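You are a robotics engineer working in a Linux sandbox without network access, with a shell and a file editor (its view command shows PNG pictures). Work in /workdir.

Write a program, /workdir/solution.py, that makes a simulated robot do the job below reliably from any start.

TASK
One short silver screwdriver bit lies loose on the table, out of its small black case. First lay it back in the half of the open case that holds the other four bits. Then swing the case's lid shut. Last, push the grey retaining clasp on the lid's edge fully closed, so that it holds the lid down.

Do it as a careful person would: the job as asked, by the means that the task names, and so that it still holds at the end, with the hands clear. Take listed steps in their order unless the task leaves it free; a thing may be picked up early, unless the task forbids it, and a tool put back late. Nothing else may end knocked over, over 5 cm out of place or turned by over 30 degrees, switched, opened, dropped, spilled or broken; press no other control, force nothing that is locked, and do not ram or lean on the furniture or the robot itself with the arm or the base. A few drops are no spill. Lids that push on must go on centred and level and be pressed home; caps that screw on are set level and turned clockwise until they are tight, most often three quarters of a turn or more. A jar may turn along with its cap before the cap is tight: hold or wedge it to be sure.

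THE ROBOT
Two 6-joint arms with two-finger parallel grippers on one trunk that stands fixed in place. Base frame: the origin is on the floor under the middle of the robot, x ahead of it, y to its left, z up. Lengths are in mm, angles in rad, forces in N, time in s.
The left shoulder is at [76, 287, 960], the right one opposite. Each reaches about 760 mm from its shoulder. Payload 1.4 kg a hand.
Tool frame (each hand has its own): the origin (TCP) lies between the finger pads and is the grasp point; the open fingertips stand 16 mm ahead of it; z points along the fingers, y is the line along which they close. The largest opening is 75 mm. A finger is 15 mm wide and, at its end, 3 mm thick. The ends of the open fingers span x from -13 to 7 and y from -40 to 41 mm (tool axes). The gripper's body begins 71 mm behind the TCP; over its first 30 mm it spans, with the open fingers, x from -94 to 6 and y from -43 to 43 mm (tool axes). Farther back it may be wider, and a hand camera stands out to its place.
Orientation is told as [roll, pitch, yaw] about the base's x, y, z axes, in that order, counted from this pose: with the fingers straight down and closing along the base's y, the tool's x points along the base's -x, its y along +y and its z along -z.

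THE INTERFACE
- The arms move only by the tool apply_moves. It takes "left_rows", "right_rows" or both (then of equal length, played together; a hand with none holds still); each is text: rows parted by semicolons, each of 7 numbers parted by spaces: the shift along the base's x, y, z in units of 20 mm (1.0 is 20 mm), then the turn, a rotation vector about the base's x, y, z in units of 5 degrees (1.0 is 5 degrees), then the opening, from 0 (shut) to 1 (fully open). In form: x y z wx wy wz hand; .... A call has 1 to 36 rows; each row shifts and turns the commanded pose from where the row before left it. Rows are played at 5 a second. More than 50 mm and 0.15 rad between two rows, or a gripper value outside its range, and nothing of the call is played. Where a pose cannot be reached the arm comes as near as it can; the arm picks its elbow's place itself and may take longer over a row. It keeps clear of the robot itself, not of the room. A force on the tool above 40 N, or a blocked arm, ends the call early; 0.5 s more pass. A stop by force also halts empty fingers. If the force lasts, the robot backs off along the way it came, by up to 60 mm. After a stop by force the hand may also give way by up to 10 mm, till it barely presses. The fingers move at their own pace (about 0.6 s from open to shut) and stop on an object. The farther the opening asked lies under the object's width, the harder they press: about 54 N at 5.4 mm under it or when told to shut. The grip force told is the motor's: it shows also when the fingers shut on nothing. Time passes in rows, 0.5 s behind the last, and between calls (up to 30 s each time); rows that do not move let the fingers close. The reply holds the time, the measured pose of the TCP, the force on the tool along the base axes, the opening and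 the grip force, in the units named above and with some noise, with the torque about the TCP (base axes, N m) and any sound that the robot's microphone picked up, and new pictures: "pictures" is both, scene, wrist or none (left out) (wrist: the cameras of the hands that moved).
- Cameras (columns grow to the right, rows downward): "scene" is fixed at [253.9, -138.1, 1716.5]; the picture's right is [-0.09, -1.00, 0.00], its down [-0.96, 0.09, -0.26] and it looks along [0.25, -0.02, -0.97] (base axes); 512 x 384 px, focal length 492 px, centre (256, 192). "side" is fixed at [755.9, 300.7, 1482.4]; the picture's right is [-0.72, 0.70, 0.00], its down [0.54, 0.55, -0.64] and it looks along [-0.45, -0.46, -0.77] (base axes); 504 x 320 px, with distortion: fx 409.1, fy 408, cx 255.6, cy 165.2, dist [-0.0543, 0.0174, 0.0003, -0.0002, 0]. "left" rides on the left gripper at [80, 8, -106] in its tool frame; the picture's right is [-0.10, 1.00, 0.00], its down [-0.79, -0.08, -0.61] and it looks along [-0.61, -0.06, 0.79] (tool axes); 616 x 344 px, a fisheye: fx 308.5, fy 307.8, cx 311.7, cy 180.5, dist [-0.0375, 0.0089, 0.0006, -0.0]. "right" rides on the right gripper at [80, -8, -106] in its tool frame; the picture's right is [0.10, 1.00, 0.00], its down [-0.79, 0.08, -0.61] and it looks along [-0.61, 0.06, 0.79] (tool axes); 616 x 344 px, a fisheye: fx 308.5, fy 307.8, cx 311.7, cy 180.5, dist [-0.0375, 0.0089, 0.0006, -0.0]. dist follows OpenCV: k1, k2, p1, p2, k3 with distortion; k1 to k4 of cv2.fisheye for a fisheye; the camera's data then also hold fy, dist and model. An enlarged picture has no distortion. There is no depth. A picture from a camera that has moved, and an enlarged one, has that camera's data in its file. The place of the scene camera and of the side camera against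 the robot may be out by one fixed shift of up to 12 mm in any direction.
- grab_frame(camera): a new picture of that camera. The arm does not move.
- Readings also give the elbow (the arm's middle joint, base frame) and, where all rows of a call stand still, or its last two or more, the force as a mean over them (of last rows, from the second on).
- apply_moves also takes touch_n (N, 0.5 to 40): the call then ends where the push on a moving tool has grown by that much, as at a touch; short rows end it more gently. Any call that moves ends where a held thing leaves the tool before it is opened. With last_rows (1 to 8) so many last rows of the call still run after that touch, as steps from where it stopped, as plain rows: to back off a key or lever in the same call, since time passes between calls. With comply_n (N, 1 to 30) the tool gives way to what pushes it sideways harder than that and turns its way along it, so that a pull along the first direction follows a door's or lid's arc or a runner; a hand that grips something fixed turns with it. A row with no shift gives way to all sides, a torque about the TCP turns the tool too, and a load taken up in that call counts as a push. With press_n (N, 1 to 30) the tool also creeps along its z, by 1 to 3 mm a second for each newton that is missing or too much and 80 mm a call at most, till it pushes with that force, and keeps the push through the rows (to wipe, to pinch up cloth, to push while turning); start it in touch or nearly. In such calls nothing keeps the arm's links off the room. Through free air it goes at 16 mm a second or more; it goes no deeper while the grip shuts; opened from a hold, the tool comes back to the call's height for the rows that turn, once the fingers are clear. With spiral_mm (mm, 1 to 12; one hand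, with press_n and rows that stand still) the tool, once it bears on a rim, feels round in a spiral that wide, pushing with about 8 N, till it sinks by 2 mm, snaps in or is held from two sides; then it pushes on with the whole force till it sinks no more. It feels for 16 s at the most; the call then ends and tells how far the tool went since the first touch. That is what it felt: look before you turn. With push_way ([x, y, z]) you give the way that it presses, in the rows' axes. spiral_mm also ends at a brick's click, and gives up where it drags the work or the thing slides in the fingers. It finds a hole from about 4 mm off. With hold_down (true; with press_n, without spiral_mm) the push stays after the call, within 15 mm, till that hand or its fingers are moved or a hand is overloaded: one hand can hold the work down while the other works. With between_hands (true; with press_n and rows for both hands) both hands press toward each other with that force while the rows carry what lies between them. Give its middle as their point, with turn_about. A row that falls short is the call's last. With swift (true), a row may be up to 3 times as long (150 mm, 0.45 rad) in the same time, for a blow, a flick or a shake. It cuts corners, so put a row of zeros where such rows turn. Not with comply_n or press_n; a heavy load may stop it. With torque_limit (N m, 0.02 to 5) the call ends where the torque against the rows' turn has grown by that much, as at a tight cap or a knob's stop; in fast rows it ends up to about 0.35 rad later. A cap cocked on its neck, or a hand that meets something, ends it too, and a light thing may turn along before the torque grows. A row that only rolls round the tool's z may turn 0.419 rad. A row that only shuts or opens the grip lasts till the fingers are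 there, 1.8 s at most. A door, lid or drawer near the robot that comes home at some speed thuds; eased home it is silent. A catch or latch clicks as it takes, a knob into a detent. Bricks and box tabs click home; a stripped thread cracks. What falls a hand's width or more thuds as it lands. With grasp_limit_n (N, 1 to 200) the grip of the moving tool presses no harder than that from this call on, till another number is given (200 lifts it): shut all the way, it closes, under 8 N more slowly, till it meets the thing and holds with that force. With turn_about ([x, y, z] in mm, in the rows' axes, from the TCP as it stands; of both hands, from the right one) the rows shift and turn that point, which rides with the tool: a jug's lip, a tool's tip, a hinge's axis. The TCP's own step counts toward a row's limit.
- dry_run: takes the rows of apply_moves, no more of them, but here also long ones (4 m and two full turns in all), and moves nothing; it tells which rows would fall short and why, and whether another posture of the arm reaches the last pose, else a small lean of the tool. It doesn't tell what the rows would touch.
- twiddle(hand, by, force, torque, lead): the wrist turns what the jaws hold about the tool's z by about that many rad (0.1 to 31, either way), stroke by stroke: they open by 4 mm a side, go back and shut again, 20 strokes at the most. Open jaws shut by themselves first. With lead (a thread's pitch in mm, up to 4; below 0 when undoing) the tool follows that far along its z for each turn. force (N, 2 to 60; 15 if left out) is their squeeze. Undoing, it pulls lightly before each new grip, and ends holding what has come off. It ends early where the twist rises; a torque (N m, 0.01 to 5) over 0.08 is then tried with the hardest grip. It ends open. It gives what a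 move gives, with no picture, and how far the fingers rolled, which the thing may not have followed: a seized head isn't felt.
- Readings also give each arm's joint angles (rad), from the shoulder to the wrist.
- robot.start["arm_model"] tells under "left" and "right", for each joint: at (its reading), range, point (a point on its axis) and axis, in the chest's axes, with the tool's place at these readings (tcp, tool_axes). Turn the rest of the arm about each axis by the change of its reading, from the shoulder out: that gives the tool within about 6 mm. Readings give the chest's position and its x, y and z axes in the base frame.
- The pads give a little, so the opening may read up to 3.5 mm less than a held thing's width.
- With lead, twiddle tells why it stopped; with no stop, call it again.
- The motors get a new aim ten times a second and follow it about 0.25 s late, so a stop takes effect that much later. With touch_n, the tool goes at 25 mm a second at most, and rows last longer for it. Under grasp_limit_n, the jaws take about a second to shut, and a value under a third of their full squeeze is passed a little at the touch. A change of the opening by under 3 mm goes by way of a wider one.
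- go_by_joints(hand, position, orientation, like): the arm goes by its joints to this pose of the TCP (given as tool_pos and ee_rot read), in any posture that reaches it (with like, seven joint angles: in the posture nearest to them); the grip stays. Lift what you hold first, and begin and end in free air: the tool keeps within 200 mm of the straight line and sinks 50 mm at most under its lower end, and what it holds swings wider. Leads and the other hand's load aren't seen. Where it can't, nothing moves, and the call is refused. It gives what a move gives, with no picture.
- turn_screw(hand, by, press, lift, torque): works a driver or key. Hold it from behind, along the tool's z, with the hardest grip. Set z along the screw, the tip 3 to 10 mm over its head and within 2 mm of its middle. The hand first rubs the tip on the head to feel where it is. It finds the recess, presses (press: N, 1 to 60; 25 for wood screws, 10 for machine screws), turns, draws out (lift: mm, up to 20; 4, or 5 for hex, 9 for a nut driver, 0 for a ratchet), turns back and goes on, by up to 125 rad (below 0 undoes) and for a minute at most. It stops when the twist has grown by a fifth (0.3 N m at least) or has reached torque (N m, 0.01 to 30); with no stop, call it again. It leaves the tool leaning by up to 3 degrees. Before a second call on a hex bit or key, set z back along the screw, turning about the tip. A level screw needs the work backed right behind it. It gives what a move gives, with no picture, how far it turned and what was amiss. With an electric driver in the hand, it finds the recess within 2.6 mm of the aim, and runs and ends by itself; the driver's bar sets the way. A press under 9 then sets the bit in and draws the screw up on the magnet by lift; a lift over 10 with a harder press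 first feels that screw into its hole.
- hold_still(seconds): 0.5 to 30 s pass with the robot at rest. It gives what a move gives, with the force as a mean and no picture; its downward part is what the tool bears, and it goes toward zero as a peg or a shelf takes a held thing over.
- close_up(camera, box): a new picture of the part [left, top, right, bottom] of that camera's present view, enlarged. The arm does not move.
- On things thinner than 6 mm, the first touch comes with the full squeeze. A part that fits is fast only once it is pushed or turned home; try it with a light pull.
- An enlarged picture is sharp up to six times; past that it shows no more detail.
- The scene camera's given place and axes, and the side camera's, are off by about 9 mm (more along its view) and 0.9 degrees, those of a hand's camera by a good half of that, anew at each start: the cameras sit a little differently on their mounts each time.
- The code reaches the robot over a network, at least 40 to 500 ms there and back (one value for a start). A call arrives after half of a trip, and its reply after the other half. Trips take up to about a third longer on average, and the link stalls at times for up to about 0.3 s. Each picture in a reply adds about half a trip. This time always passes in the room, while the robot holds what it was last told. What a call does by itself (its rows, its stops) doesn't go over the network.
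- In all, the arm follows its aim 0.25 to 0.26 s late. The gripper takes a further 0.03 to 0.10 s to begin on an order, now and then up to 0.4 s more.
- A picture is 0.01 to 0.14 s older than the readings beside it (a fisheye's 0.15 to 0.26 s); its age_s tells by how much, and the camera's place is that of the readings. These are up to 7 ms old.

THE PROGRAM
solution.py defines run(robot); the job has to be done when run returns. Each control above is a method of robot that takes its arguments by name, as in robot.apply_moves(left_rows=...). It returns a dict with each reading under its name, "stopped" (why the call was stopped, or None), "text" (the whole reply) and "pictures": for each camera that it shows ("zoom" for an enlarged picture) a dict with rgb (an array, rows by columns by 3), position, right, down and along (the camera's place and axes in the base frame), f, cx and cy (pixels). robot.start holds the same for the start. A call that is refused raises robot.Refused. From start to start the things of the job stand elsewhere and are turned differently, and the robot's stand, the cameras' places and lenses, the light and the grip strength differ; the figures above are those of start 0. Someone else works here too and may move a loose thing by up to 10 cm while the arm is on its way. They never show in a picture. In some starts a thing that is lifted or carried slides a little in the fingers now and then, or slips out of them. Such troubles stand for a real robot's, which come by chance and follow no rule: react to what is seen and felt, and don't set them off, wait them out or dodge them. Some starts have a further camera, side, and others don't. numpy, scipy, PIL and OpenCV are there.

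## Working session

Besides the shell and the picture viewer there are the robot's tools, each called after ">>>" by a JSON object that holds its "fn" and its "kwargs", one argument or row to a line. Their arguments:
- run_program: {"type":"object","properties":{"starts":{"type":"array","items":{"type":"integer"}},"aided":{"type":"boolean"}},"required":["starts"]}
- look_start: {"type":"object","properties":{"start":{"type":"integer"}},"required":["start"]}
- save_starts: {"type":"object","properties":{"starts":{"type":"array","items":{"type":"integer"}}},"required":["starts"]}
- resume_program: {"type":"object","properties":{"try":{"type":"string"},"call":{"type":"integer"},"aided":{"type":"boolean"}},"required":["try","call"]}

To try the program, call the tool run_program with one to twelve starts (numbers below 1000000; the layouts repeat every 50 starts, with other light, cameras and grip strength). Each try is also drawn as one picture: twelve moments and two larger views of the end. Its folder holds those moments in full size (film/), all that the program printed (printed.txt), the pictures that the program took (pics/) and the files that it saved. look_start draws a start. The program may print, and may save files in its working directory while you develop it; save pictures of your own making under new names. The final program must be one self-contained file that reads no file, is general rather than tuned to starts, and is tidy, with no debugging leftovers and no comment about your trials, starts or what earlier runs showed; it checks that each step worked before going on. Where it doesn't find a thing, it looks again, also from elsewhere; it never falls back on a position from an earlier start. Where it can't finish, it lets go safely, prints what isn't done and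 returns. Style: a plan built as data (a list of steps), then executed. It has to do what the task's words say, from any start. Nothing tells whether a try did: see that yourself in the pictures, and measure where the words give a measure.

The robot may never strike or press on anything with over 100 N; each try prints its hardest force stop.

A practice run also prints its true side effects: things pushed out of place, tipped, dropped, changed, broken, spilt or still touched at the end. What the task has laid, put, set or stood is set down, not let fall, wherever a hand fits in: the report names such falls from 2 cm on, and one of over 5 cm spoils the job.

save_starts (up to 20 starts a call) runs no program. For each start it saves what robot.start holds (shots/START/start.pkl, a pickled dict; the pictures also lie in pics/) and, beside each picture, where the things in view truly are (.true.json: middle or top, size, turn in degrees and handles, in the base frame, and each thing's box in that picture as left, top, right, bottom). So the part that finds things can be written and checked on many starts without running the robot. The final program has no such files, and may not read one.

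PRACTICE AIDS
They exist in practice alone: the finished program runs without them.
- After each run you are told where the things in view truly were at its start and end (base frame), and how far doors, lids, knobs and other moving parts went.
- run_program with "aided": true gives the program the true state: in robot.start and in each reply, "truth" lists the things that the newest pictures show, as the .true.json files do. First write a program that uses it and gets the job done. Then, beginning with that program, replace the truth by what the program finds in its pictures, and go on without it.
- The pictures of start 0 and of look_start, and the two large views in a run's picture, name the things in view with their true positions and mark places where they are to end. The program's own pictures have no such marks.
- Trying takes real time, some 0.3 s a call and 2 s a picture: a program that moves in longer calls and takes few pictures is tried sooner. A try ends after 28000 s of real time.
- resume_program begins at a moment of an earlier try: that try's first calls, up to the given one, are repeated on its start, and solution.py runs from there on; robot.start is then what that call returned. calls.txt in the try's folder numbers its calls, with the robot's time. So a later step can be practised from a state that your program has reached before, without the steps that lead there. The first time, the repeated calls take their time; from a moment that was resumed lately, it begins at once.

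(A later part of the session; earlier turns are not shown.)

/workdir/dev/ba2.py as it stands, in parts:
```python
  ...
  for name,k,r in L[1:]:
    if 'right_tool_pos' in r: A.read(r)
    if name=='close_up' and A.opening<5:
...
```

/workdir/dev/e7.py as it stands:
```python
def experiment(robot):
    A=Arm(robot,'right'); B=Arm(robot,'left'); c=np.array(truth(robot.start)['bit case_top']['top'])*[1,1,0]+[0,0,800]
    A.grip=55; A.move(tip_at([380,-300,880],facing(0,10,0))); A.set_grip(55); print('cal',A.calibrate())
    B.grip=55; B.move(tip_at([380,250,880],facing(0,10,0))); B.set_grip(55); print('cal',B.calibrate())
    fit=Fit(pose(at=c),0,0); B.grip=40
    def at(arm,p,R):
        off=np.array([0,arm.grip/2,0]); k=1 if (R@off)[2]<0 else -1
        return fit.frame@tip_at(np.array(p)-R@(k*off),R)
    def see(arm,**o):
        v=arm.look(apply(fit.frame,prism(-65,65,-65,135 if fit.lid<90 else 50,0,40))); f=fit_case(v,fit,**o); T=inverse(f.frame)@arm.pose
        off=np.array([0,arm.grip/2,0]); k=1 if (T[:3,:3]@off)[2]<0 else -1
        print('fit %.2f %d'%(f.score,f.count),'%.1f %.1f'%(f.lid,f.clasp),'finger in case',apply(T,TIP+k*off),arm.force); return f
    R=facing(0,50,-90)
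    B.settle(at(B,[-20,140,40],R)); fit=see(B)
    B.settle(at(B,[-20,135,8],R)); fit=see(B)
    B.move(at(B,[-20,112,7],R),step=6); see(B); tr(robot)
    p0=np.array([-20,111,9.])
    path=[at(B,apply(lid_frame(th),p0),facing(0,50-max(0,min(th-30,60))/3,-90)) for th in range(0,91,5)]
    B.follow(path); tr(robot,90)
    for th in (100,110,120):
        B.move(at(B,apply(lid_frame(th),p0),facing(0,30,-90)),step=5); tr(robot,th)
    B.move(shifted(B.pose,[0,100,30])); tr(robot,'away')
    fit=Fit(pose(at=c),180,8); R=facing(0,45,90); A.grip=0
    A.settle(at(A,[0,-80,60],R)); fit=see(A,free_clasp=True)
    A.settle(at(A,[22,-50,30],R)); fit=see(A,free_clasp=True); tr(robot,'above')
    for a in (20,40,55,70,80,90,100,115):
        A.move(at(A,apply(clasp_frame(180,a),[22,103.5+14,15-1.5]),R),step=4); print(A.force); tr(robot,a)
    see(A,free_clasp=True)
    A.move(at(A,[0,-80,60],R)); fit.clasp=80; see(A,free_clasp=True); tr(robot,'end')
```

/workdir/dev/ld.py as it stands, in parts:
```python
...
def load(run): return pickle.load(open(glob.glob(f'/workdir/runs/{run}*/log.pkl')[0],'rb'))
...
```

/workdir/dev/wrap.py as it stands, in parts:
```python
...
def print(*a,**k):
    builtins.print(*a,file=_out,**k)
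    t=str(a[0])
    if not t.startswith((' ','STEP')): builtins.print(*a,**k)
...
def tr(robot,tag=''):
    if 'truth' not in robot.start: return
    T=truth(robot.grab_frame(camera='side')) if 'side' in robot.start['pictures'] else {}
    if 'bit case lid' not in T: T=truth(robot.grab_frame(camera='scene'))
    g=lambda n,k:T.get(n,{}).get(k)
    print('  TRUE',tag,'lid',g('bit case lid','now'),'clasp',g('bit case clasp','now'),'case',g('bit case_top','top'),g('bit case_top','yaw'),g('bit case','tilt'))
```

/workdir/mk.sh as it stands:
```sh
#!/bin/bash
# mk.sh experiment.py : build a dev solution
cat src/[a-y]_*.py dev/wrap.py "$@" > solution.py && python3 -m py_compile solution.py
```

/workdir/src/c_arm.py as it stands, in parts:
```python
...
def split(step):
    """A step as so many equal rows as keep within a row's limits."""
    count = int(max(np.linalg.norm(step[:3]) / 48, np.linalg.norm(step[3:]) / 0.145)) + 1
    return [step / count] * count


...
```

```bash
cd /workdir; cat dev/ld.py; ls runs | tail -30
```

```text
import pickle,glob,sys
for f in sorted(glob.glob('/workdir/src/[a-y]_*.py')): exec(open(f).read())
np.set_printoptions(precision=1,suppress=True,linewidth=200)
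class Fake:
    def __init__(s,st): s.start=st
def load(run): return pickle.load(open(glob.glob(f'/workdir/runs/{run}*/log.pkl')[0],'rb'))
def overlay(v,f,sc=1.0,txt=''):
    im=(255*(v.rgb[:,:,::-1]/255)**.65).astype('uint8').copy(); im[v.free<.5]=(im[v.free<.5]*[1.25,.9,.9]).clip(0,255)
    im=cv2.resize(im,None,fx=sc,fy=sc)
    if f is not None:
        spots,edges,out,found,off=find_edges(v,f.solids(),f.frame,3); at=edges-off[:,None]*out
        for p,a,o in zip(at,found,off): cv2.circle(im,tuple(np.round((p+.5)*sc-.5).astype(int)),1,(0,255,0) if a and abs(o)<1.2 else (0,255,255) if a else (0,0,255),-1)
        txt+=' %.2f %d lid %.0f cl %.0f'%(f.score,f.count,f.lid,f.clasp)
    cv2.putText(im,txt,(4,16),0,.5,(255,0,0),2); return im
def sheet(ims,cols=3):
    H=max(x.shape[0] for x in ims); W=max(x.shape[1] for x in ims); a=[np.pad(x,((0,H-x.shape[0]),(0,W-x.shape[1]),(0,0))) for x in ims]
    while len(a)%cols: a.append(a[0]*0)
    cv2.imwrite('/workdir/m.png',np.vstack([np.hstack(a[i:i+cols]) for i in range(0,len(a),cols)]))
def fits(run):
    d=glob.glob(f'/workdir/runs/{run}')[0]; log=pickle.load(open(d+'/log.pkl','rb'))
    for n,place,free,guess,o,f in pickle.load(open(d+'/fits.pkl','rb')):
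        pic=list(log[n][2]['pictures'].values())[0]; v=View(pic,place); v.free=np.unpackbits(free)[:v.free.size].reshape(v.free.shape).astype(np.float32)
        yield n,log[n][1]['camera'],v,Fit(**guess),o,Fit(**f)
004_start0
005_start16
006_start17
007_start17
008_start0
009_start17
009_start4
010_start17
010_start7
011_start4
012_start4
013_start4
014_start4
015_start0
015_start1
015_start16
015_start19
015_start32
015_start49
015_start6
015_start8
```

```bash
cd /workdir && sed -n 58,95p src/d_job.py; ./mk.sh && echo built
```

```text
                    return
        raise Trouble('the case was not found')

    def examine_case(self, camera, frame, lid):
        """Whether an enlarged picture shows the case here; if so, note its state."""
        view = self.look(camera, apply(frame, prism(-80, 80, -80, 70 if lid else 150, 0, 35)))
        fit = max((fit_case(view, Fit(frame, lid, clasp), free_clasp=True) for clasp in ((0, 85) if lid else (0,))),
                  key=lambda fit: fit.score)
        print('  fit %.2f %d lid %d clasp %.0f' % (fit.score, fit.count, lid, fit.clasp), fit.frame[:3, 3], 'yaw %.0f' % heading(fit.frame[:3, 0]))  #dbg
        if fit.score < 0.6 or abs(fit.frame[2, 3] - TABLE_Z) > 50:
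            return False
        self.filled = None if lid else filled_slots(view, fit.frame)
        self.case = Fit(pose(spin(Z, heading(fit.frame[:3, 0])), on_table(view, fit.frame[:3, 3])), lid, fit.clasp)
        for arm in self.arms.values():
            arm.case = Fit(shifted(self.case.frame, self.bias), lid, fit.clasp)
        return True

    def find_bit(self):
        for camera in self.cameras():
            plane = pose(at=(450, -80, TABLE_Z + BIT_RADIUS))
            score, self.bit = search(self.look(camera), plane, 380, 1.5, range(0, 360, 10), rate_bit)
            print('  bit', camera, '%.2f' % score, self.bit[:3, 3], heading(self.bit[:3, 0]))  #dbg
            if score > 0.3:
                self.bit = shifted(self.bit, self.bias * (camera == 'scene'))
                return
        raise Trouble('the loose bit was not found')

    def see_case(self, arm, margin=0, **options):
        """Fit the case in this hand's picture."""
        far = 135 if arm.case.lid < 90 else 50
        view = arm.look(apply(arm.case.frame, prism(-72 - margin, 72 + margin, -68 - margin, far + margin, 0, 38)))
        for other in self.arms.values():
            if other is not arm and np.linalg.norm(other.tip - arm.tip) < 200:
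                view.hide(hand_solids(other.opening), arm.case.frame @ inverse(other.case.frame) @ other.pose, 6)
        fit = fit_case(view, arm.case, **options)
        print('  %s sees %.2f %d lid %.0f clasp %.0f tip' % (arm.side, fit.score, fit.count, fit.lid, fit.clasp), apply(inverse(fit.frame), arm.tip), 'tilt', np.degrees(rotvec_of(fit.frame[:3, :3])))  #dbg
        if fit.score < 0.5 or fit.count < 50:
            raise Trouble(f'the {arm.side} hand does not see the case where it should be')
built
```

>>> {"fn": "run_program", "kwargs": {
  "starts": [8,32,49,1,19],
  "aided": true
}}

```text
start 8: the program ran to its end; ended at 222 s after 142 calls; force stops 0; side effects: none; picture: runs/016_start8/film.png
truly, at the start (base frame, mm): narrow slotted bit middle [444.0, -60.0, 803.0], turned -16.0 degrees; bit case top [500.0, 0.0, 803.0], turned -90.0 degrees; bit case lid middle [500.0, 69.0, 805.0], turned to -0.0 degrees (shut 180.0, open 0.0); bit case clasp middle [500.0, 114.0, 815.0], turned to -0.0 degrees (shut 90.0, open 0.0); small cross-head bit middle [485.0, 0.0, 807.0], turned -90.0 degrees; wide slotted bit middle [500.0, 0.0, 807.0], turned -90.0 degrees; bit case middle [500.0, -2.0, 809.0], turned -90.0 degrees; large cross-head bit middle [515.0, 0.0, 807.0], turned -90.0 degrees; hex bit middle [530.0, 0.0, 807.0], turned -90.0 degrees
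truly, at the end (base frame, mm): narrow slotted bit middle [471.0, -3.0, 807.0], turned 89.0 degrees; bit case top [501.0, -4.0, 803.0], turned -90.0 degrees; bit case lid middle [501.0, -4.0, 831.0], turned to 180.0 degrees (shut 180.0, open 0.0); bit case clasp middle [501.0, -39.0, 810.0], turned to 90.0 degrees (shut 90.0, open 0.0); sanding block middle [630.0, 460.0, 815.0], turned -10.0 degrees; ash test board middle [690.0, 320.0, 821.0], turned 0.0 degrees; guitar tone knob middle [670.0, -283.0, 853.0], turned to 150.0 degrees (shut 0.0, open 300.0); bit case middle [501.0, -6.0, 809.0], turned -90.0 degrees; guitar volume knob middle [698.0, -299.0, 853.0], turned to 0.0 degrees (shut 0.0, open 300.0); pickup selector switch middle [727.0, -313.0, 858.0], turned to -28.0 degrees (shut -28.0, open 28.0); yellow felt pad middle [720.0, 540.0, 823.0], turned -90.0 degrees; large screwdriver middle [820.0, -518.0, 817.0], turned 24.0 degrees
truly, parts that move: bit case lid turns from 180 (shut) to 0 (open) degrees: -0 at the start, -0 to 180 on the way, 180 at the end; bit case clasp turns from 90 (shut) to 0 (open) degrees: -0 at the start, -0 to 90 on the way, 90 at the end; guitar tone knob turns from 0 (shut) to 300 (open) degrees: 150 at the start, 150 to 150 on the way, 150 at the end; guitar volume knob turns from 0 (shut) to 300 (open) degrees: 0 at the start, 0 to 0 on the way, 0 at the end; pickup selector switch turns from -28 (shut) to 28 (open) degrees: -28 at the start, -28 to -28 on the way, -28 at the end; neck pickup slides from -3 (shut) to 2 (open) mm: -0 at the start, -0 to -0 on the way, -0 at the end
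! 107 None ['heard: thud']
Done: the bit is in the case, the lid is shut and the clasp is closed.

start 32: the program ran to its end; ended at 187 s after 131 calls; force stops 0; side effects: none; picture: runs/016_start32/film.png
truly, at the start (base frame, mm): narrow slotted bit middle [426.0, -7.0, 803.0], turned 77.0 degrees; bit case top [550.0, 50.0, 803.0], turned -90.0 degrees; bit case lid middle [550.0, 119.0, 805.0], turned to -0.0 degrees (shut 180.0, open 0.0); bit case clasp middle [550.0, 164.0, 815.0], turned to -0.0 degrees (shut 90.0, open 0.0); small cross-head bit middle [535.0, 50.0, 807.0], turned -90.0 degrees; wide slotted bit middle [550.0, 50.0, 807.0], turned -90.0 degrees; bit case middle [550.0, 48.0, 809.0], turned -90.0 degrees; large cross-head bit middle [565.0, 50.0, 807.0], turned -90.0 degrees; hex bit middle [580.0, 50.0, 807.0], turned -90.0 degrees; ash test board middle [740.0, 370.0, 821.0], turned 0.0 degrees
truly, at the end (base frame, mm): narrow slotted bit middle [518.0, 53.0, 807.0], turned 89.0 degrees; bit case top [545.0, 50.0, 803.0], turned -91.0 degrees; bit case lid middle [545.0, 50.0, 831.0], turned to 180.0 degrees (shut 180.0, open 0.0); bit case clasp middle [545.0, 15.0, 810.0], turned to 90.0 degrees (shut 90.0, open 0.0); small cross-head bit middle [531.0, 50.0, 807.0], turned -91.0 degrees; bit case middle [545.0, 48.0, 809.0], turned -91.0 degrees; sanding block middle [680.0, 510.0, 815.0], turned -10.0 degrees; ash test board middle [740.0, 370.0, 821.0], turned 0.0 degrees; guitar tone knob middle [720.0, -233.0, 853.0], turned to 150.0 degrees (shut 0.0, open 300.0); guitar volume knob middle [748.0, -249.0, 853.0], turned to 0.0 degrees (shut 0.0, open 300.0); pickup selector switch middle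 [777.0, -263.0, 858.0], turned to -28.0 degrees (shut -28.0, open 28.0)
truly, parts that move: bit case lid turns from 180 (shut) to 0 (open) degrees: -0 at the start, -0 to 180 on the way, 180 at the end; bit case clasp turns from 90 (shut) to 0 (open) degrees: -0 at the start, -0 to 90.1 on the way, 90 at the end; guitar tone knob turns from 0 (shut) to 300 (open) degrees: 150 at the start, 150 to 150 on the way, 150 at the end; guitar volume knob turns from 0 (shut) to 300 (open) degrees: 0 at the start, 0 to 0 on the way, 0 at the end; pickup selector switch turns from -28 (shut) to 28 (open) degrees: -28 at the start, -28 to -28 on the way, -28 at the end
! 93 None ['heard: thud']
Done: the bit is in the case, the lid is shut and the clasp is closed.

start 49: the program ran to its end; ended at 173 s after 119 calls; force stops 0; side effects: none; picture: runs/016_start49/film.png
truly, at the start (base frame, mm): narrow slotted bit middle [569.0, -161.0, 803.0], turned -159.0 degrees; bit case top [550.0, 0.0, 803.0], turned -90.0 degrees; bit case lid middle [550.0, 69.0, 805.0], turned to -0.0 degrees (shut 180.0, open 0.0); bit case clasp middle [550.0, 114.0, 815.0], turned to -0.0 degrees (shut 90.0, open 0.0); small cross-head bit middle [535.0, 0.0, 807.0], turned -90.0 degrees; wide slotted bit middle [550.0, 0.0, 807.0], turned -90.0 degrees; bit case middle [550.0, -2.0, 809.0], turned -90.0 degrees; large cross-head bit middle [565.0, 0.0, 807.0], turned -90.0 degrees; hex bit middle [580.0, 0.0, 807.0], turned -90.0 degrees
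truly, at the end (base frame, mm): bit case top [550.0, -1.0, 803.0], turned -90.0 degrees; bit case lid middle [550.0, -1.0, 831.0], turned to 180.0 degrees (shut 180.0, open 0.0); bit case clasp middle [550.0, -36.0, 810.0], turned to 90.0 degrees (shut 90.0, open 0.0); small cross-head bit middle [535.0, -1.0, 807.0], turned -90.0 degrees; sanding block middle [680.0, 460.0, 815.0], turned -10.0 degrees; wide slotted bit middle [550.0, -1.0, 807.0], turned -90.0 degrees; bit case middle [550.0, -3.0, 809.0], turned -90.0 degrees; large cross-head bit middle [565.0, -1.0, 807.0], turned -90.0 degrees; hex bit middle [580.0, -1.0, 807.0], turned -90.0 degrees; ash test board middle [740.0, 320.0, 821.0], turned 0.0 degrees; guitar tone knob middle [720.0, -283.0, 853.0], turned to 150.0 degrees (shut 0.0, open 300.0); guitar volume knob middle [748.0, -299.0, 853.0], turned to 0.0 degrees (shut 0.0, open 300.0); pickup selector switch middle [777.0, -313.0, 858.0], turned to -28.0 degrees (shut -28.0, open 28.0)
truly, parts that move: bit case lid turns from 180 (shut) to 0 (open) degrees: -0 at the start, -0 to 180 on the way, 180 at the end; bit case clasp turns from 90 (shut) to 0 (open) degrees: -0 at the start, -0 to 90.1 on the way, 90 at the end; guitar tone knob turns from 0 (shut) to 300 (open) degrees: 150 at the start, 150 to 150 on the way, 150 at the end; guitar volume knob turns from 0 (shut) to 300 (open) degrees: 0 at the start, 0 to 0 on the way, 0 at the end; pickup selector switch turns from -28 (shut) to 28 (open) degrees: -28 at the start, -28 to -28 on the way, -28 at the end
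! 94 None ['heard: thud']
Done: the bit is in the case, the lid is shut and the clasp is closed.

start 1: the program ran to its end; ended at 161 s after 124 calls; force stops 0; side effects: none; picture: runs/016_start1/film.png
truly, at the start (base frame, mm): narrow slotted bit middle [497.0, -23.0, 803.0], turned -121.0 degrees; bit case top [500.0, 50.0, 803.0], turned -90.0 degrees; bit case lid middle [500.0, 119.0, 805.0], turned to -0.0 degrees (shut 180.0, open 0.0); bit case clasp middle [500.0, 164.0, 815.0], turned to -0.0 degrees (shut 90.0, open 0.0); small cross-head bit middle [485.0, 50.0, 807.0], turned -90.0 degrees; wide slotted bit middle [500.0, 50.0, 807.0], turned -90.0 degrees; bit case middle [500.0, 48.0, 809.0], turned -90.0 degrees; large cross-head bit middle [515.0, 50.0, 807.0], turned -90.0 degrees; hex bit middle [530.0, 50.0, 807.0], turned -90.0 degrees; guitar tone knob middle [670.0, -233.0, 853.0], turned to 150.0 degrees (shut 0.0, open 300.0)
truly, at the end (base frame, mm): bit case top [500.0, 51.0, 803.0], turned -89.0 degrees; bit case lid middle [500.0, 51.0, 831.0], turned to 180.0 degrees (shut 180.0, open 0.0); bit case clasp middle [500.0, 17.0, 810.0], turned to 90.0 degrees (shut 90.0, open 0.0); wide slotted bit middle [500.0, 51.0, 807.0], turned -89.0 degrees; bit case middle [500.0, 50.0, 809.0], turned -89.0 degrees; large cross-head bit middle [515.0, 52.0, 807.0], turned -89.0 degrees; hex bit middle [530.0, 52.0, 807.0], turned -89.0 degrees; ash test board middle [690.0, 370.0, 821.0], turned 0.0 degrees; sanding block middle [630.0, 510.0, 815.0], turned -10.0 degrees; guitar tone knob middle [670.0, -233.0, 853.0], turned to 150.0 degrees (shut 0.0, open 300.0); guitar volume knob middle [698.0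, -249.0, 853.0], turned to 0.0 degrees (shut 0.0, open 300.0); pickup selector switch middle [727.0, -263.0, 858.0], turned to -28.0 degrees (shut -28.0, open 28.0); large screwdriver middle [820.0, -468.0, 817.0], turned 24.0 degrees
truly, parts that move: bit case lid turns from 180 (shut) to 0 (open) degrees: -0 at the start, -0 to 180 on the way, 180 at the end; bit case clasp turns from 90 (shut) to 0 (open) degrees: -0 at the start, -0 to 90.1 on the way, 90 at the end; guitar tone knob turns from 0 (shut) to 300 (open) degrees: 150 at the start, 150 to 150 on the way, 150 at the end; guitar volume knob turns from 0 (shut) to 300 (open) degrees: 0 at the start, 0 to 0 on the way, 0 at the end; pickup selector switch turns from -28 (shut) to 28 (open) degrees: -28 at the start, -28 to -28 on the way, -28 at the end
Done: the bit is in the case, the lid is shut and the clasp is closed.

start 19: the program ran to its end; ended at 167 s after 123 calls; force stops 0; side effects: none; picture: runs/016_start19/film.png
truly, at the start (base frame, mm): narrow slotted bit middle [309.0, -118.0, 803.0], turned 71.0 degrees; bit case top [450.0, 50.0, 803.0], turned -90.0 degrees; bit case lid middle [450.0, 119.0, 805.0], turned to -0.0 degrees (shut 180.0, open 0.0); bit case clasp middle [450.0, 164.0, 815.0], turned to -0.0 degrees (shut 90.0, open 0.0); small cross-head bit middle [435.0, 50.0, 807.0], turned -90.0 degrees; wide slotted bit middle [450.0, 50.0, 807.0], turned -90.0 degrees; bit case middle [450.0, 48.0, 809.0], turned -90.0 degrees; large cross-head bit middle [465.0, 50.0, 807.0], turned -90.0 degrees; hex bit middle [480.0, 50.0, 807.0], turned -90.0 degrees; guitar tone knob middle [620.0, -233.0, 853.0], turned to 150.0 degrees (shut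 0.0, open 300.0); guitar volume knob middle [648.0, -249.0, 853.0], turned to 0.0 degrees (shut 0.0, open 300.0); ash test board middle [640.0, 370.0, 821.0], turned 0.0 degrees
truly, at the end (base frame, mm): narrow slotted bit middle [423.0, 48.0, 807.0], turned 93.0 degrees; bit case top [452.0, 50.0, 803.0], turned -87.0 degrees; bit case lid middle [452.0, 50.0, 831.0], turned to 180.0 degrees (shut 180.0, open 0.0); bit case clasp middle [454.0, 15.0, 810.0], turned to 90.0 degrees (shut 90.0, open 0.0); small cross-head bit middle [437.0, 49.0, 807.0], turned -87.0 degrees; wide slotted bit middle [452.0, 50.0, 807.0], turned -87.0 degrees; bit case middle [452.0, 48.0, 809.0], turned -87.0 degrees; large cross-head bit middle [467.0, 51.0, 807.0], turned -87.0 degrees; hex bit middle [482.0, 52.0, 807.0], turned -87.0 degrees; ash test board middle [640.0, 370.0, 821.0], turned 0.0 degrees; guitar tone knob middle [620.0, -233.0, 853.0], turned to 150.0 degrees (shut 0.0, open 300.0); sanding block middle [580.0, 510.0, 815.0], turned -10.0 degrees; guitar volume knob middle [648.0, -249.0, 853.0], turned to 0.0 degrees (shut 0.0, open 300.0); large screwdriver middle [770.0, -468.0, 817.0], turned 24.0 degrees; yellow felt pad middle [670.0, 590.0, 823.0], turned -90.0 degrees; white felt pad middle [750.0, 500.0, 823.0], turned -90.0 degrees
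truly, parts that move: bit case lid turns from 180 (shut) to 0 (open) degrees: -0 at the start, -0 to 180 on the way, 180 at the end; bit case clasp turns from 90 (shut) to 0 (open) degrees: -0 at the start, -0 to 90.3 on the way, 90 at the end; guitar tone knob turns from 0 (shut) to 300 (open) degrees: 150 at the start, 150 to 150 on the way, 150 at the end; guitar volume knob turns from 0 (shut) to 300 (open) degrees: 0 at the start, 0 to 0 on the way, 0 at the end; pickup selector switch turns from -28 (shut) to 28 (open) degrees: -28 at the start, -28 to -28 on the way, -28 at the end; neck pickup slides from -3 (shut) to 2 (open) mm: -0 at the start, -0 to -0 on the way, -0 at the end
Done: the bit is in the case, the lid is shut and the clasp is closed.
```

```bash
cd /workdir; cp -r src /tmp/src_016; cat runs/016_start8/dbg.txt; echo ------; grep -h TRUE runs/016_start{32,49,1,19}/dbg.txt
```

```text
STEP find the case
  case scene [0.65]
  fit 1.00 264 lid 0 clasp -1 [494.9 -10.6 806.4] yaw 0
  slots 0.41 0.99 1.01 1.02 1.03 | 0.42
  case scene [0.64, 0.33]
  fit 1.00 264 lid 0 clasp -1 [495.  -10.6 806.4] yaw 0
  slots 0.41 0.99 1.01 1.02 1.03 | 0.42
STEP lay the bit in the case
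  bit scene 0.60 [442.2 -70.8 803.2] -19.999999999999993
  plan right 0 0 -10 90
  right sees 0.92 157 lid 0 clasp -1 tip [-37.3  -3.6  57.1] tilt [-3.   1.3  2.1]
  hand finds bit 0.80
  hand sees bit 0.60 [-2.7  6.6 64.8] -15.0
  plan right 0 0 -10 90
  hand sees bit 0.67 [-3.4  2.8 36.3] -15.0
    touch [436.3 -62.8 814.6] [ 0.6 -1.1  1.4]
    touch [436.7 -62.5 805.6] [ 0.9 -0.3  0.5]
    touch [437.3 -62.2 800. ] [5.1 2.  5.2]
    touch [437.4 -62.3 800. ] [4.  2.6 6.2]
  hand sees bit 0.60 [-5.7 -0.  11.3] -15.0
  at bit -5.691008727032795 0.031917419199089636 0.011723392251679952
  gripped 6.1 [434.7 -68.1 799.9]
  hold 6.1
  hold 6.1
  right sees 0.89 142 lid 0 clasp -1 tip [-30.4   0.1  32.2] tilt [-3.   1.7  2. ]
  right sees 0.93 137 lid 0 clasp -1 tip [-31.9  -3.1  24.1] tilt [-2.9  1.9  1.8]
  right sees 0.92 134 lid 0 clasp -1 tip [-30.4  -5.2  25.1] tilt [-2.9  1.9  1.8]
  right sees 0.95 113 lid 0 clasp -1 tip [-29.6  -6.2  11.7] tilt [-3.1  2.   1.7]
  hold 6.1
  case scene [0.64, 0.33]
  fit 1.00 264 lid 0 clasp -1 [495.  -10.6 806.4] yaw 0
  slots 1.01 0.99 1.01 1.01 1.02 | 0.42
STEP swing the lid shut
  slant right -5
  right sees 0.95 209 lid 0 clasp -1 tip [ 21.1 -42.7  78.9] tilt [-1.2  1.3  1.7]
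  right sees 0.91 198 lid 0 clasp -1 tip [ 20.6 -25.5  69.7] tilt [-1.   1.4  1.8]
  slant left 0
  left sees 0.94 207 lid 0 clasp -1 tip [-21.7 126.3  64.9] tilt [0.5 3.6 2.4]
  left sees 0.82 174 lid 0 clasp -1 tip [-28.3 121.4  24.7] tilt [0.5 3.6 2.4]
  TRUE 90 lid 83.0 clasp 8.9 case [501.0, -5.0, 803.0] -90.0 0
  TRUE tipped lid 126.7 clasp 8.9 case [501.0, -5.0, 803.0] -90.0 0
  TRUE lowered lid 64.0 clasp 9.7 case [501.0, -5.0, 803.0] -90.0 0
  case scene [0.63, 0.33]
  fit 0.99 262 lid 0 clasp 10 [495.4 -16.2 806.9] yaw 0
  slots 0.99 1.00 1.01 1.02 1.03 | 0.42
STEP swing the lid shut
  slant right -5
  right sees 0.93 205 lid 0 clasp 10 tip [ 17.4 -40.6  80.3] tilt [-1.1  1.4  1.7]
  right sees 0.84 184 lid 0 clasp 10 tip [ 19.  -25.2  69.1] tilt [-1.2  1.4  1.8]
  slant left 0
  left sees 0.93 198 lid 0 clasp 10 tip [-23.1 129.9  67.4] tilt [0.6 3.6 2.4]
  left sees 0.84 147 lid 0 clasp 10 tip [-29.2 119.5  22.2] tilt [0.2 3.5 2.2]
  left sees 0.86 153 lid 0 clasp 10 tip [-27.4 120.4  25.5] tilt [0.3 3.6 2.5]
  TRUE 90 lid 81.3 clasp 19.5 case [501.0, -6.0, 803.0] -90.0 0
  TRUE tipped lid 133.6 clasp 18.4 case [501.0, -6.0, 803.0] -90.0 0
! 107 None ['heard: thud']
  TRUE lowered lid 180.0 clasp 11.8 case [501.0, -4.0, 803.0] -90.0 0
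  case scene [0.4, 0.55]
  fit 0.83 139 lid 180 clasp 18 [496.5 -16.1 806.4] yaw 0
STEP push the clasp closed
  slant left 0
  left sees 0.82 145 lid 180 clasp 18 tip [ 8.  38.8 68.6] tilt [-0.2  3.1  3.3]
    touch [509.    3.2 839.4] [0.2 0.2 2.8]
    touch [511.7   0.4 839.1] [0.4 0.4 3.2]
  slant right -5
  right sees 0.95 124 lid 180 clasp 6 tip [ 16.3 -74.8  58.4] tilt [-1.1  1.6  2.1]
  right sees 0.97 115 lid 180 clasp 7 tip [ 18.8 -48.6  27.5] tilt [-1.3  1.5  2. ]
  right sees 0.97 116 lid 180 clasp 7 tip [ 21.7 -48.4  29. ] tilt [-1.3  1.5  2. ]
  TRUE no click yet [ 25.4 -39.5   8.7] lid 180.0 clasp 62.2 case [501.0, -4.0, 803.0] -90.0 0
   ! 135 None ['heard: click']
  case scene [0.38, 0.58]
  fit 0.68 89 lid 180 clasp 85 [496.2 -15.9 807.3] yaw 0
Done: the bit is in the case, the lid is shut and the clasp is closed.
------
  TRUE 90 lid 85.1 clasp 3.8 case [546.0, 47.0, 803.0] -91.0 0
  TRUE tipped lid 137.7 clasp 2.1 case [546.0, 47.0, 803.0] -91.0 0
  TRUE lowered lid 180.0 clasp 0.0 case [545.0, 49.0, 803.0] -91.0 0
  TRUE no click yet [ 22.6 -37.5  10.9] lid 180.0 clasp 56.0 case [545.0, 49.0, 803.0] -91.0 0
  TRUE no click yet [ 22.3 -34.2   9.7] lid 180.0 clasp 76.5 case [545.0, 49.0, 803.0] -91.0 0
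  TRUE 90 lid 82.3 clasp 6.6 case [550.0, -4.0, 803.0] -90.0 0
  TRUE tipped lid 134.2 clasp 6.3 case [550.0, -4.0, 803.0] -90.0 0
  TRUE lowered lid 180.0 clasp 1.9 case [550.0, -1.0, 803.0] -90.0 0
  TRUE 90 lid 86.3 clasp 5.5 case [500.0, 49.0, 803.0] -90.0 0
  TRUE tipped lid 136.9 clasp 3.7 case [500.0, 49.0, 803.0] -90.0 0
  TRUE lowered lid 180.0 clasp 0.5 case [500.0, 51.0, 803.0] -89.0 0
  TRUE no click yet [ 24.1 -38.    9.9] lid 180.0 clasp 52.2 case [500.0, 51.0, 803.0] -89.0 0
  TRUE no click yet [ 26.4 -35.3  11.6] lid 180.0 clasp 61.1 case [500.0, 51.0, 803.0] -89.0 0
  TRUE 90 lid 86.8 clasp 5.3 case [451.0, 46.0, 803.0] -90.0 0
  TRUE tipped lid 136.7 clasp 3.7 case [451.0, 46.0, 803.0] -90.0 0
  TRUE lowered lid 180.0 clasp 0.0 case [452.0, 50.0, 803.0] -87.0 0
  TRUE no click yet [ 24.5 -38.4   7.5] lid 180.0 clasp 72.4 case [452.0, 50.0, 803.0] -87.0 0
```

View /workdir/runs/016_start8/film.png

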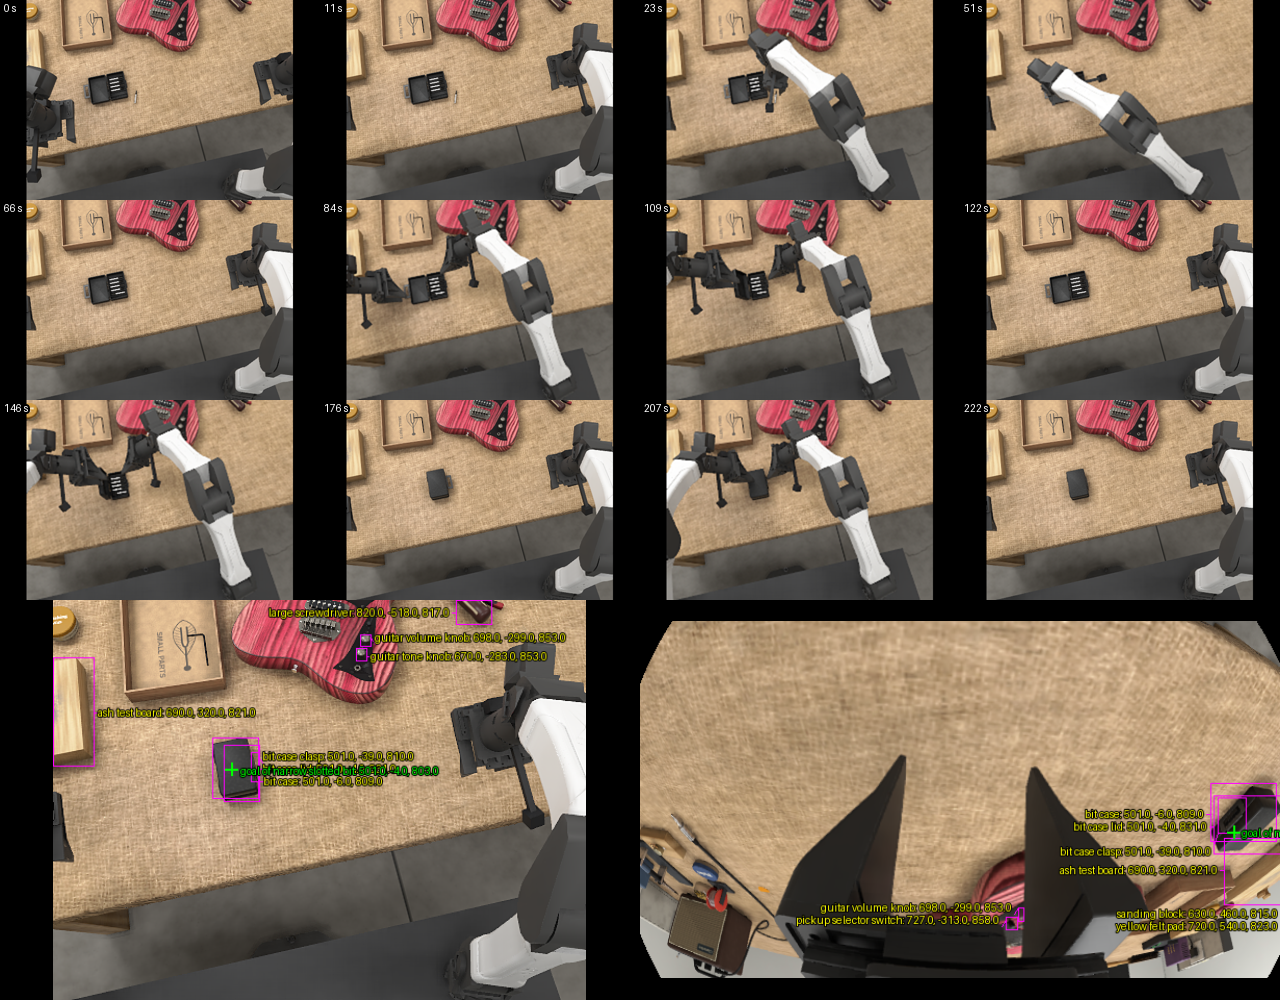

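```bash
cd /workdir && cat runs/016_start8/calls.txt | sed -n 55,112p | cut -c1-150; ls runs/016_start8/pics | tr '\n' ' '; cat dev/mo.py
```

```text
55 76.7 s apply_moves
56 78.0 s apply_moves
57 79.0 s apply_moves
58 79.2 s close_up
59 82.5 s apply_moves
60 82.7 s close_up
61 84.3 s apply_moves
62 84.6 s close_up
63 86.6 s apply_moves
64 91.2 s apply_moves
65 91.4 s grab_frame
66 91.8 s close_up
67 92.2 s close_up
68 95.4 s apply_moves
69 95.6 s grab_frame
70 96.0 s close_up
71 96.4 s close_up
72 98.4 s apply_moves
73 101.4 s apply_moves
74 108.7 s apply_moves
75 111.0 s apply_moves
76 111.2 s grab_frame
77 114.9 s apply_moves
78 116.8 s apply_moves
79 121.4 s apply_moves
80 121.6 s grab_frame
81 122.3 s close_up
82 127.6 s apply_moves
83 127.8 s close_up
84 129.0 s apply_moves
85 130.0 s apply_moves
86 130.2 s close_up
87 133.5 s apply_moves
88 133.8 s close_up
89 135.4 s apply_moves
90 136.3 s apply_moves
91 137.3 s apply_moves
92 137.6 s close_up
93 139.0 s apply_moves
94 139.4 s close_up
95 141.3 s apply_moves
96 145.9 s apply_moves
97 146.1 s grab_frame
98 146.5 s close_up
99 146.9 s close_up
100 150.0 s apply_moves
101 150.2 s grab_frame
102 150.6 s close_up
103 151.0 s close_up
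104 152.9 s apply_moves
105 155.9 s apply_moves
106 163.1 s apply_moves
107 165.5 s apply_moves
108 165.7 s grab_frame
109 169.6 s apply_moves
110 171.2 s apply_moves
111 175.6 s apply_moves
112 175.8 s grab_frame
000_left.json 000_left.png 000_right.json 000_right.png 000_scene.json 000_scene.png 000_side.json 000_side.png 002_zoom.json 002_zoom.png 005_zoom.json 005_zoom.png 006_scene.json 006_scene.png 007_zoom.json 007_zoom.png 010_scene.json 010_scene.png 011_zoom.json 011_zoom.png 012_scene.json 012_scene.png 015_zoom.json 015_zoom.png 018_zoom.json 018_zoom.png 021_zoom.json 021_zoom.png 028_zoom.json 028_zoom.png 032_zoom.json 032_zoom.png 036_zoom.json 036_zoom.png 037_zoom.json 037_zoom.png 041_zoom.json 041_zoom.png 045_zoom.json 045_zoom.png 048_zoom.json 048_zoom.png 049_zoom.json 049_zoom.png 057_scene.json 057_scene.png 058_zoom.json 058_zoom.png 061_zoom.json 061_zoom.png 069_zoom.json 069_zoom.png 071_zoom.json 071_zoom.png 074_zoom.json 074_zoom.png 078_side.json 078_side.png 079_zoom.json 079_zoom.png 080_zoom.json 080_zoom.png 082_side.json 082_side.png 083_zoom.json 083_zoom.png 084_zoom.json 084_zoom.png 091_side.json 091_side.png 097_scene.json 097_scene.png 098_zoom.json 098_zoom.png 100_zoom.json 100_zoom.png 104_zoom.json 104_zoom.png 106_zoom.json 106_zoom.png 111_zoom.json 111_zoom.png 113_zoom.json 113_zoom.png 117_side.json 117_side.png 118_zoom.json 118_zoom.png 119_zoom.json 119_zoom.png 121_side.json 121_side.png 122_zoom.json 122_zoom.png 123_zoom.json 123_zoom.png 130_side.json 130_side.png 135_scene.json 135_scene.png 136_zoom.json 136_zoom.png 138_zoom.json 138_zoom.png 146_zoom.json 146_zoom.png 152_zoom.json 152_zoom.png 157_zoom.json 157_zoom.png 159_side.json 159_side.png 168_scene.json 168_scene.png 169_zoom.json 169_zoom.png import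 cv2,sys,numpy as np
# mo.py cols scale gamma files...
cols=int(sys.argv[1]); sc=float(sys.argv[2]); g=float(sys.argv[3])
a=[]
for f in sys.argv[4:]:
    x=cv2.imread(f); x=(255*(x/255.)**g).astype('uint8'); x=cv2.resize(x,None,fx=sc,fy=sc,interpolation=cv2.INTER_CUBIC if sc>1 else cv2.INTER_AREA)
    p=f.split('/'); cv2.putText(x,(p[1][:14]+' ' if len(p)>2 else '')+p[-1][:-4],(3,14),0,0.45,(0,255,0),1); a.append(x)
H=max(x.shape[0] for x in a); W=max(x.shape[1] for x in a)
a=[np.pad(x,((0,H-x.shape[0]),(0,W-x.shape[1]),(0,0))) for x in a]
while len(a)%cols: a.append(a[0]*0)
cv2.imwrite('/workdir/m.png',np.vstack([np.hstack(a[i:i+cols]) for i in range(0,len(a),cols)]))
```

```bash
cd /workdir && P=runs/016_start8/pics; python3 dev/mo.py 3 0.9 0.55 $P/074_zoom.png $P/079_zoom.png $P/080_zoom.png $P/083_zoom.png $P/084_zoom.png $P/122_zoom.png $P/123_zoom.png $P/082_side.png $P/091_side.png
```

```text
(no output)
```

View /workdir/m.png

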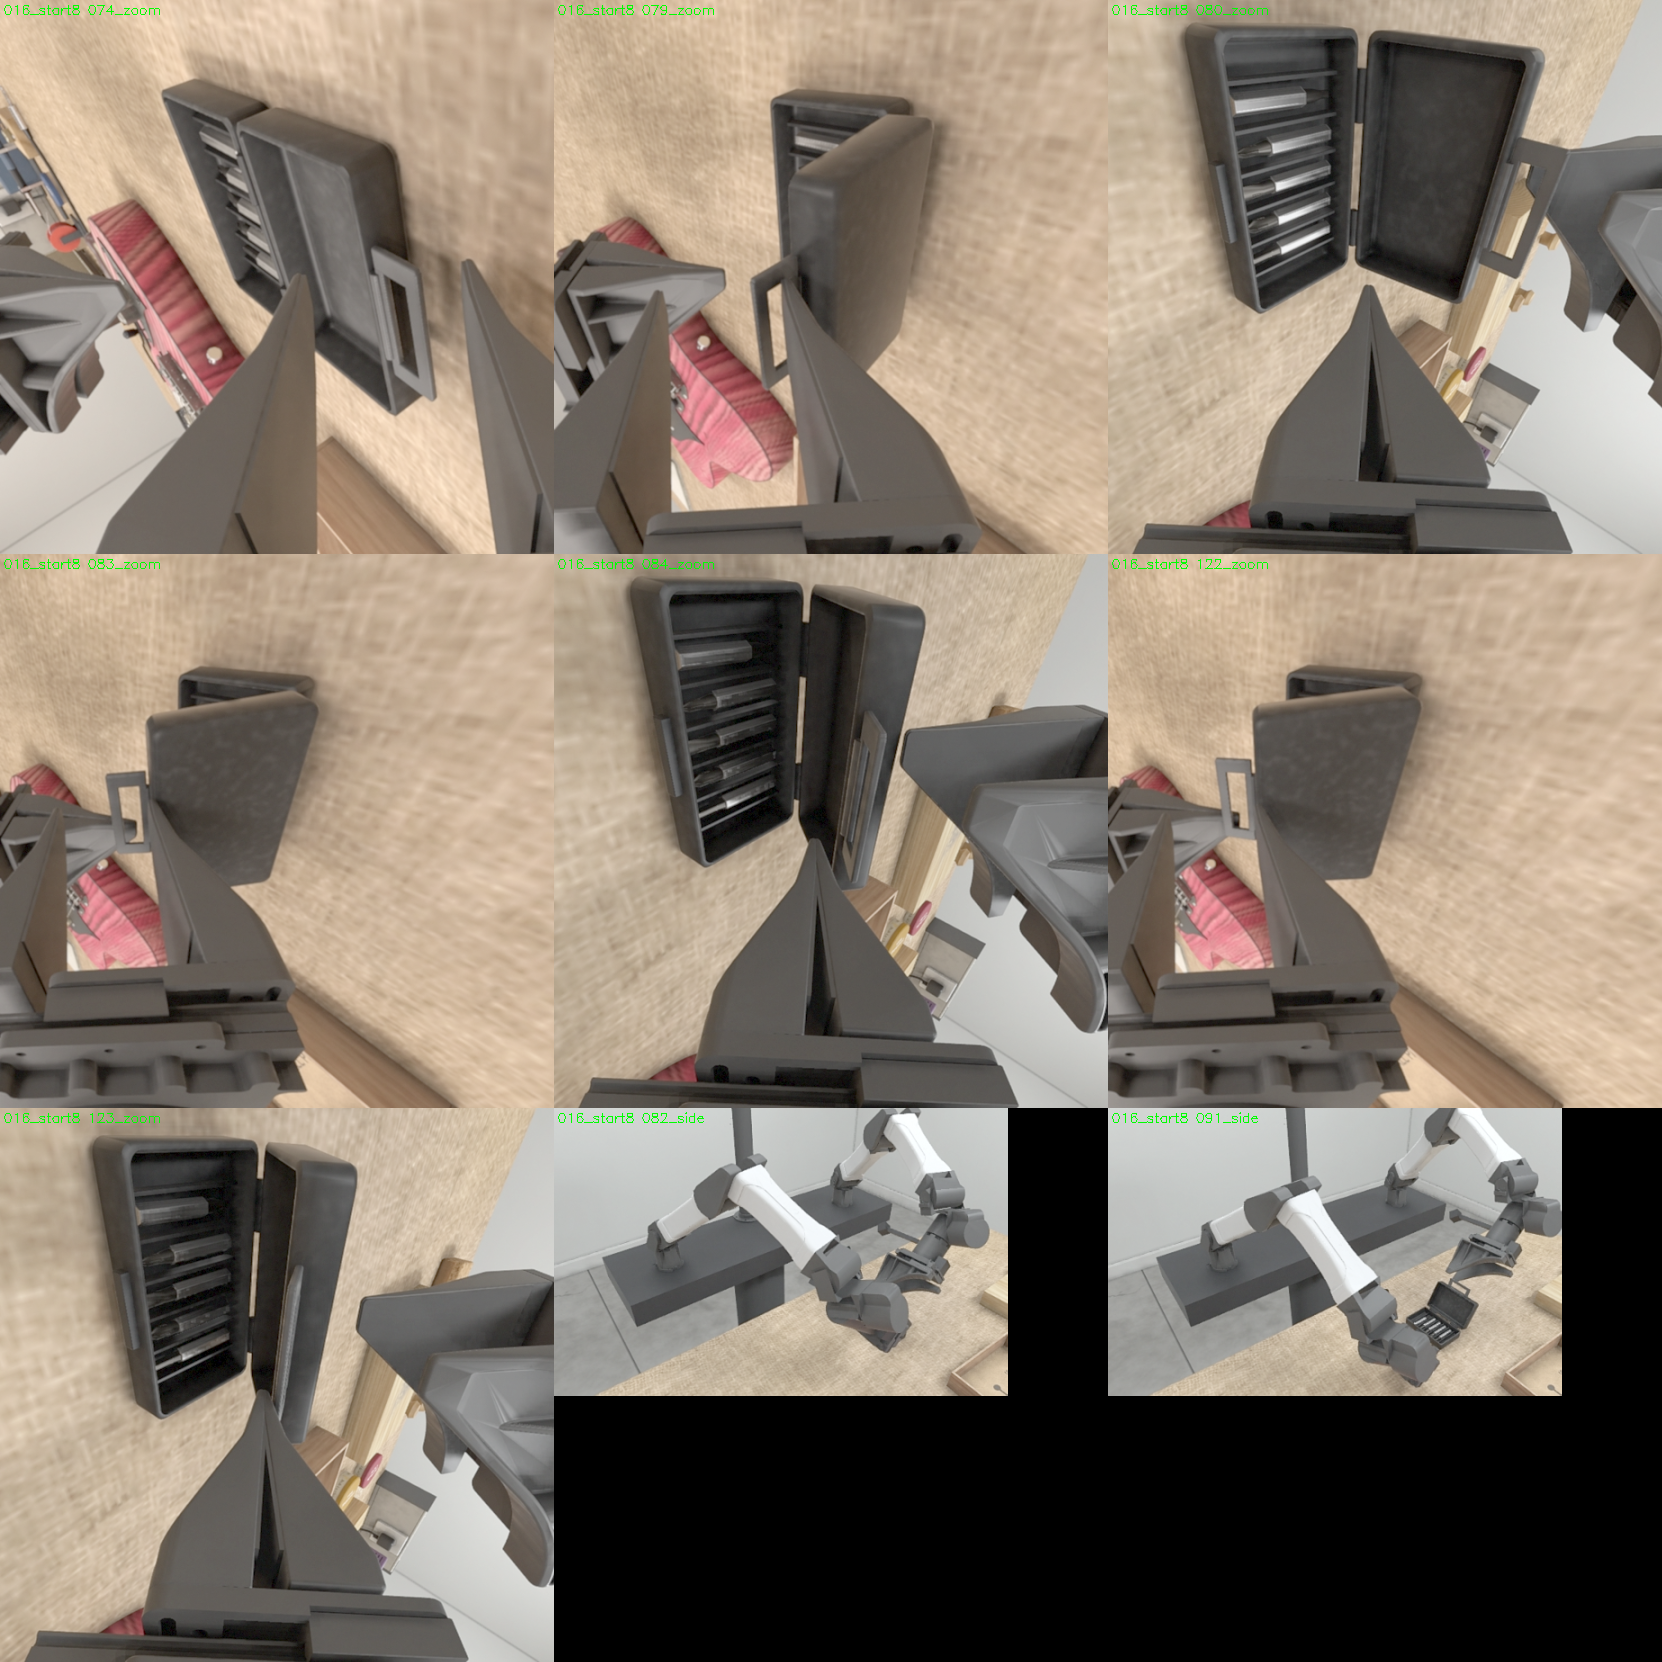

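```bash
cd /workdir && python3 - <<'E'
import pickle
log=pickle.load(open('runs/016_start8/log.pkl','rb'))
calls=[log[n][1] for n in (72,73,74)]
for n in range(68,76):
    r=log[n][2]
    print(n,log[n][0],{k:(len(v.split(';')) if isinstance(v,str) else v) for k,v in log[n][1].items()}, r.get('left_tool_pos'), r.get('right_tool_pos'), r.get('right_contact_force'))
for c in calls[:2]:
    for k,v in c.items(): print(k); print(v.replace(';','\n'))
open('dev/e20.py','w').write('CALLS=%r\n'%calls+'''
def experiment(robot):
    tr(robot,'start')
    for c in CALLS[:2]:
        for k,v in c.items():
            rows=v.split(';')
            for i in range(0,len(rows),2):
                robot.apply_moves(**{k:';'.join(rows[i:i+2])})
                tr(robot,k+' %d'%i)
''')
E
./mk.sh dev/e20.py
```

```text
68 apply_moves {'left_rows': 11} [484.0, -3.5, 912.7] [524.6, -35.8, 875.8] [4.1, 0.7, -1.6]
69 grab_frame {'camera': 1} None None None
70 close_up {'camera': 1, 'box': [233, 16, 574, 344]} None None None
71 close_up {'camera': 1, 'box': [153, 0, 492, 295]} None None None
72 apply_moves {'left_rows': 5} [481.2, 65.9, 920.4] [524.6, -35.7, 875.9] [4.3, -0.4, -1.4]
73 apply_moves {'right_rows': 11} [481.2, 65.9, 920.7] [526.8, -56.2, 837.6] [0.2, 0.3, 1.5]
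74 apply_moves {'right_rows': 32} [481.7, 66.2, 921.2] [524.7, -60.3, 811.3] [-1.0, -0.3, 2.5]
75 apply_moves {'right_rows': 8} [481.8, 66.3, 921.4] [522.7, -81.9, 815.2] [5.5, 1.1, -3.2]
left_rows
-0.11747 0.90810 0.45582 -0.02604 -0.04979 0.00571 0.53333
-0.04459 0.68613 0.12969 0.00558 0.01637 -0.00214 0.53333
-0.04431 0.68587 0.12994 0.00556 0.01633 -0.00212 0.53333
-0.04402 0.68562 0.13020 0.00555 0.01629 -0.00209 0.53333
-0.04373 0.68539 0.13046 0.00553 0.01624 -0.00207 0.53333
right_rows
-0.05240 -0.02460 -0.62470 -0.06220 0.32155 0.03436 0.00000
-0.00601 -0.30601 -0.40086 -0.01760 0.05857 -0.07531 0.00000
-0.00319 -0.12585 -0.16546 -0.00048 0.00049 -0.00120 0.00000
-0.00414 -0.11653 -0.17107 0.00081 0.00048 -0.00038 0.00000
-0.00441 -0.10770 -0.17740 0.00005 0.00012 -0.00047 0.00000
-0.00509 -0.09801 -0.18243 0.00067 0.00019 -0.00014 0.00000
-0.00544 -0.08846 -0.18753 0.00026 0.00005 -0.00022 0.00000
-0.00598 -0.07838 -0.19174 0.00053 0.00010 -0.00007 0.00000
-0.00636 -0.06831 -0.19568 0.00029 0.00004 -0.00011 0.00000
-0.00681 -0.05791 -0.19892 0.00039 0.00006 -0.00004 0.00000
-0.00719 -0.04743 -0.20170 0.00032 0.00005 -0.00003 0.00000
```

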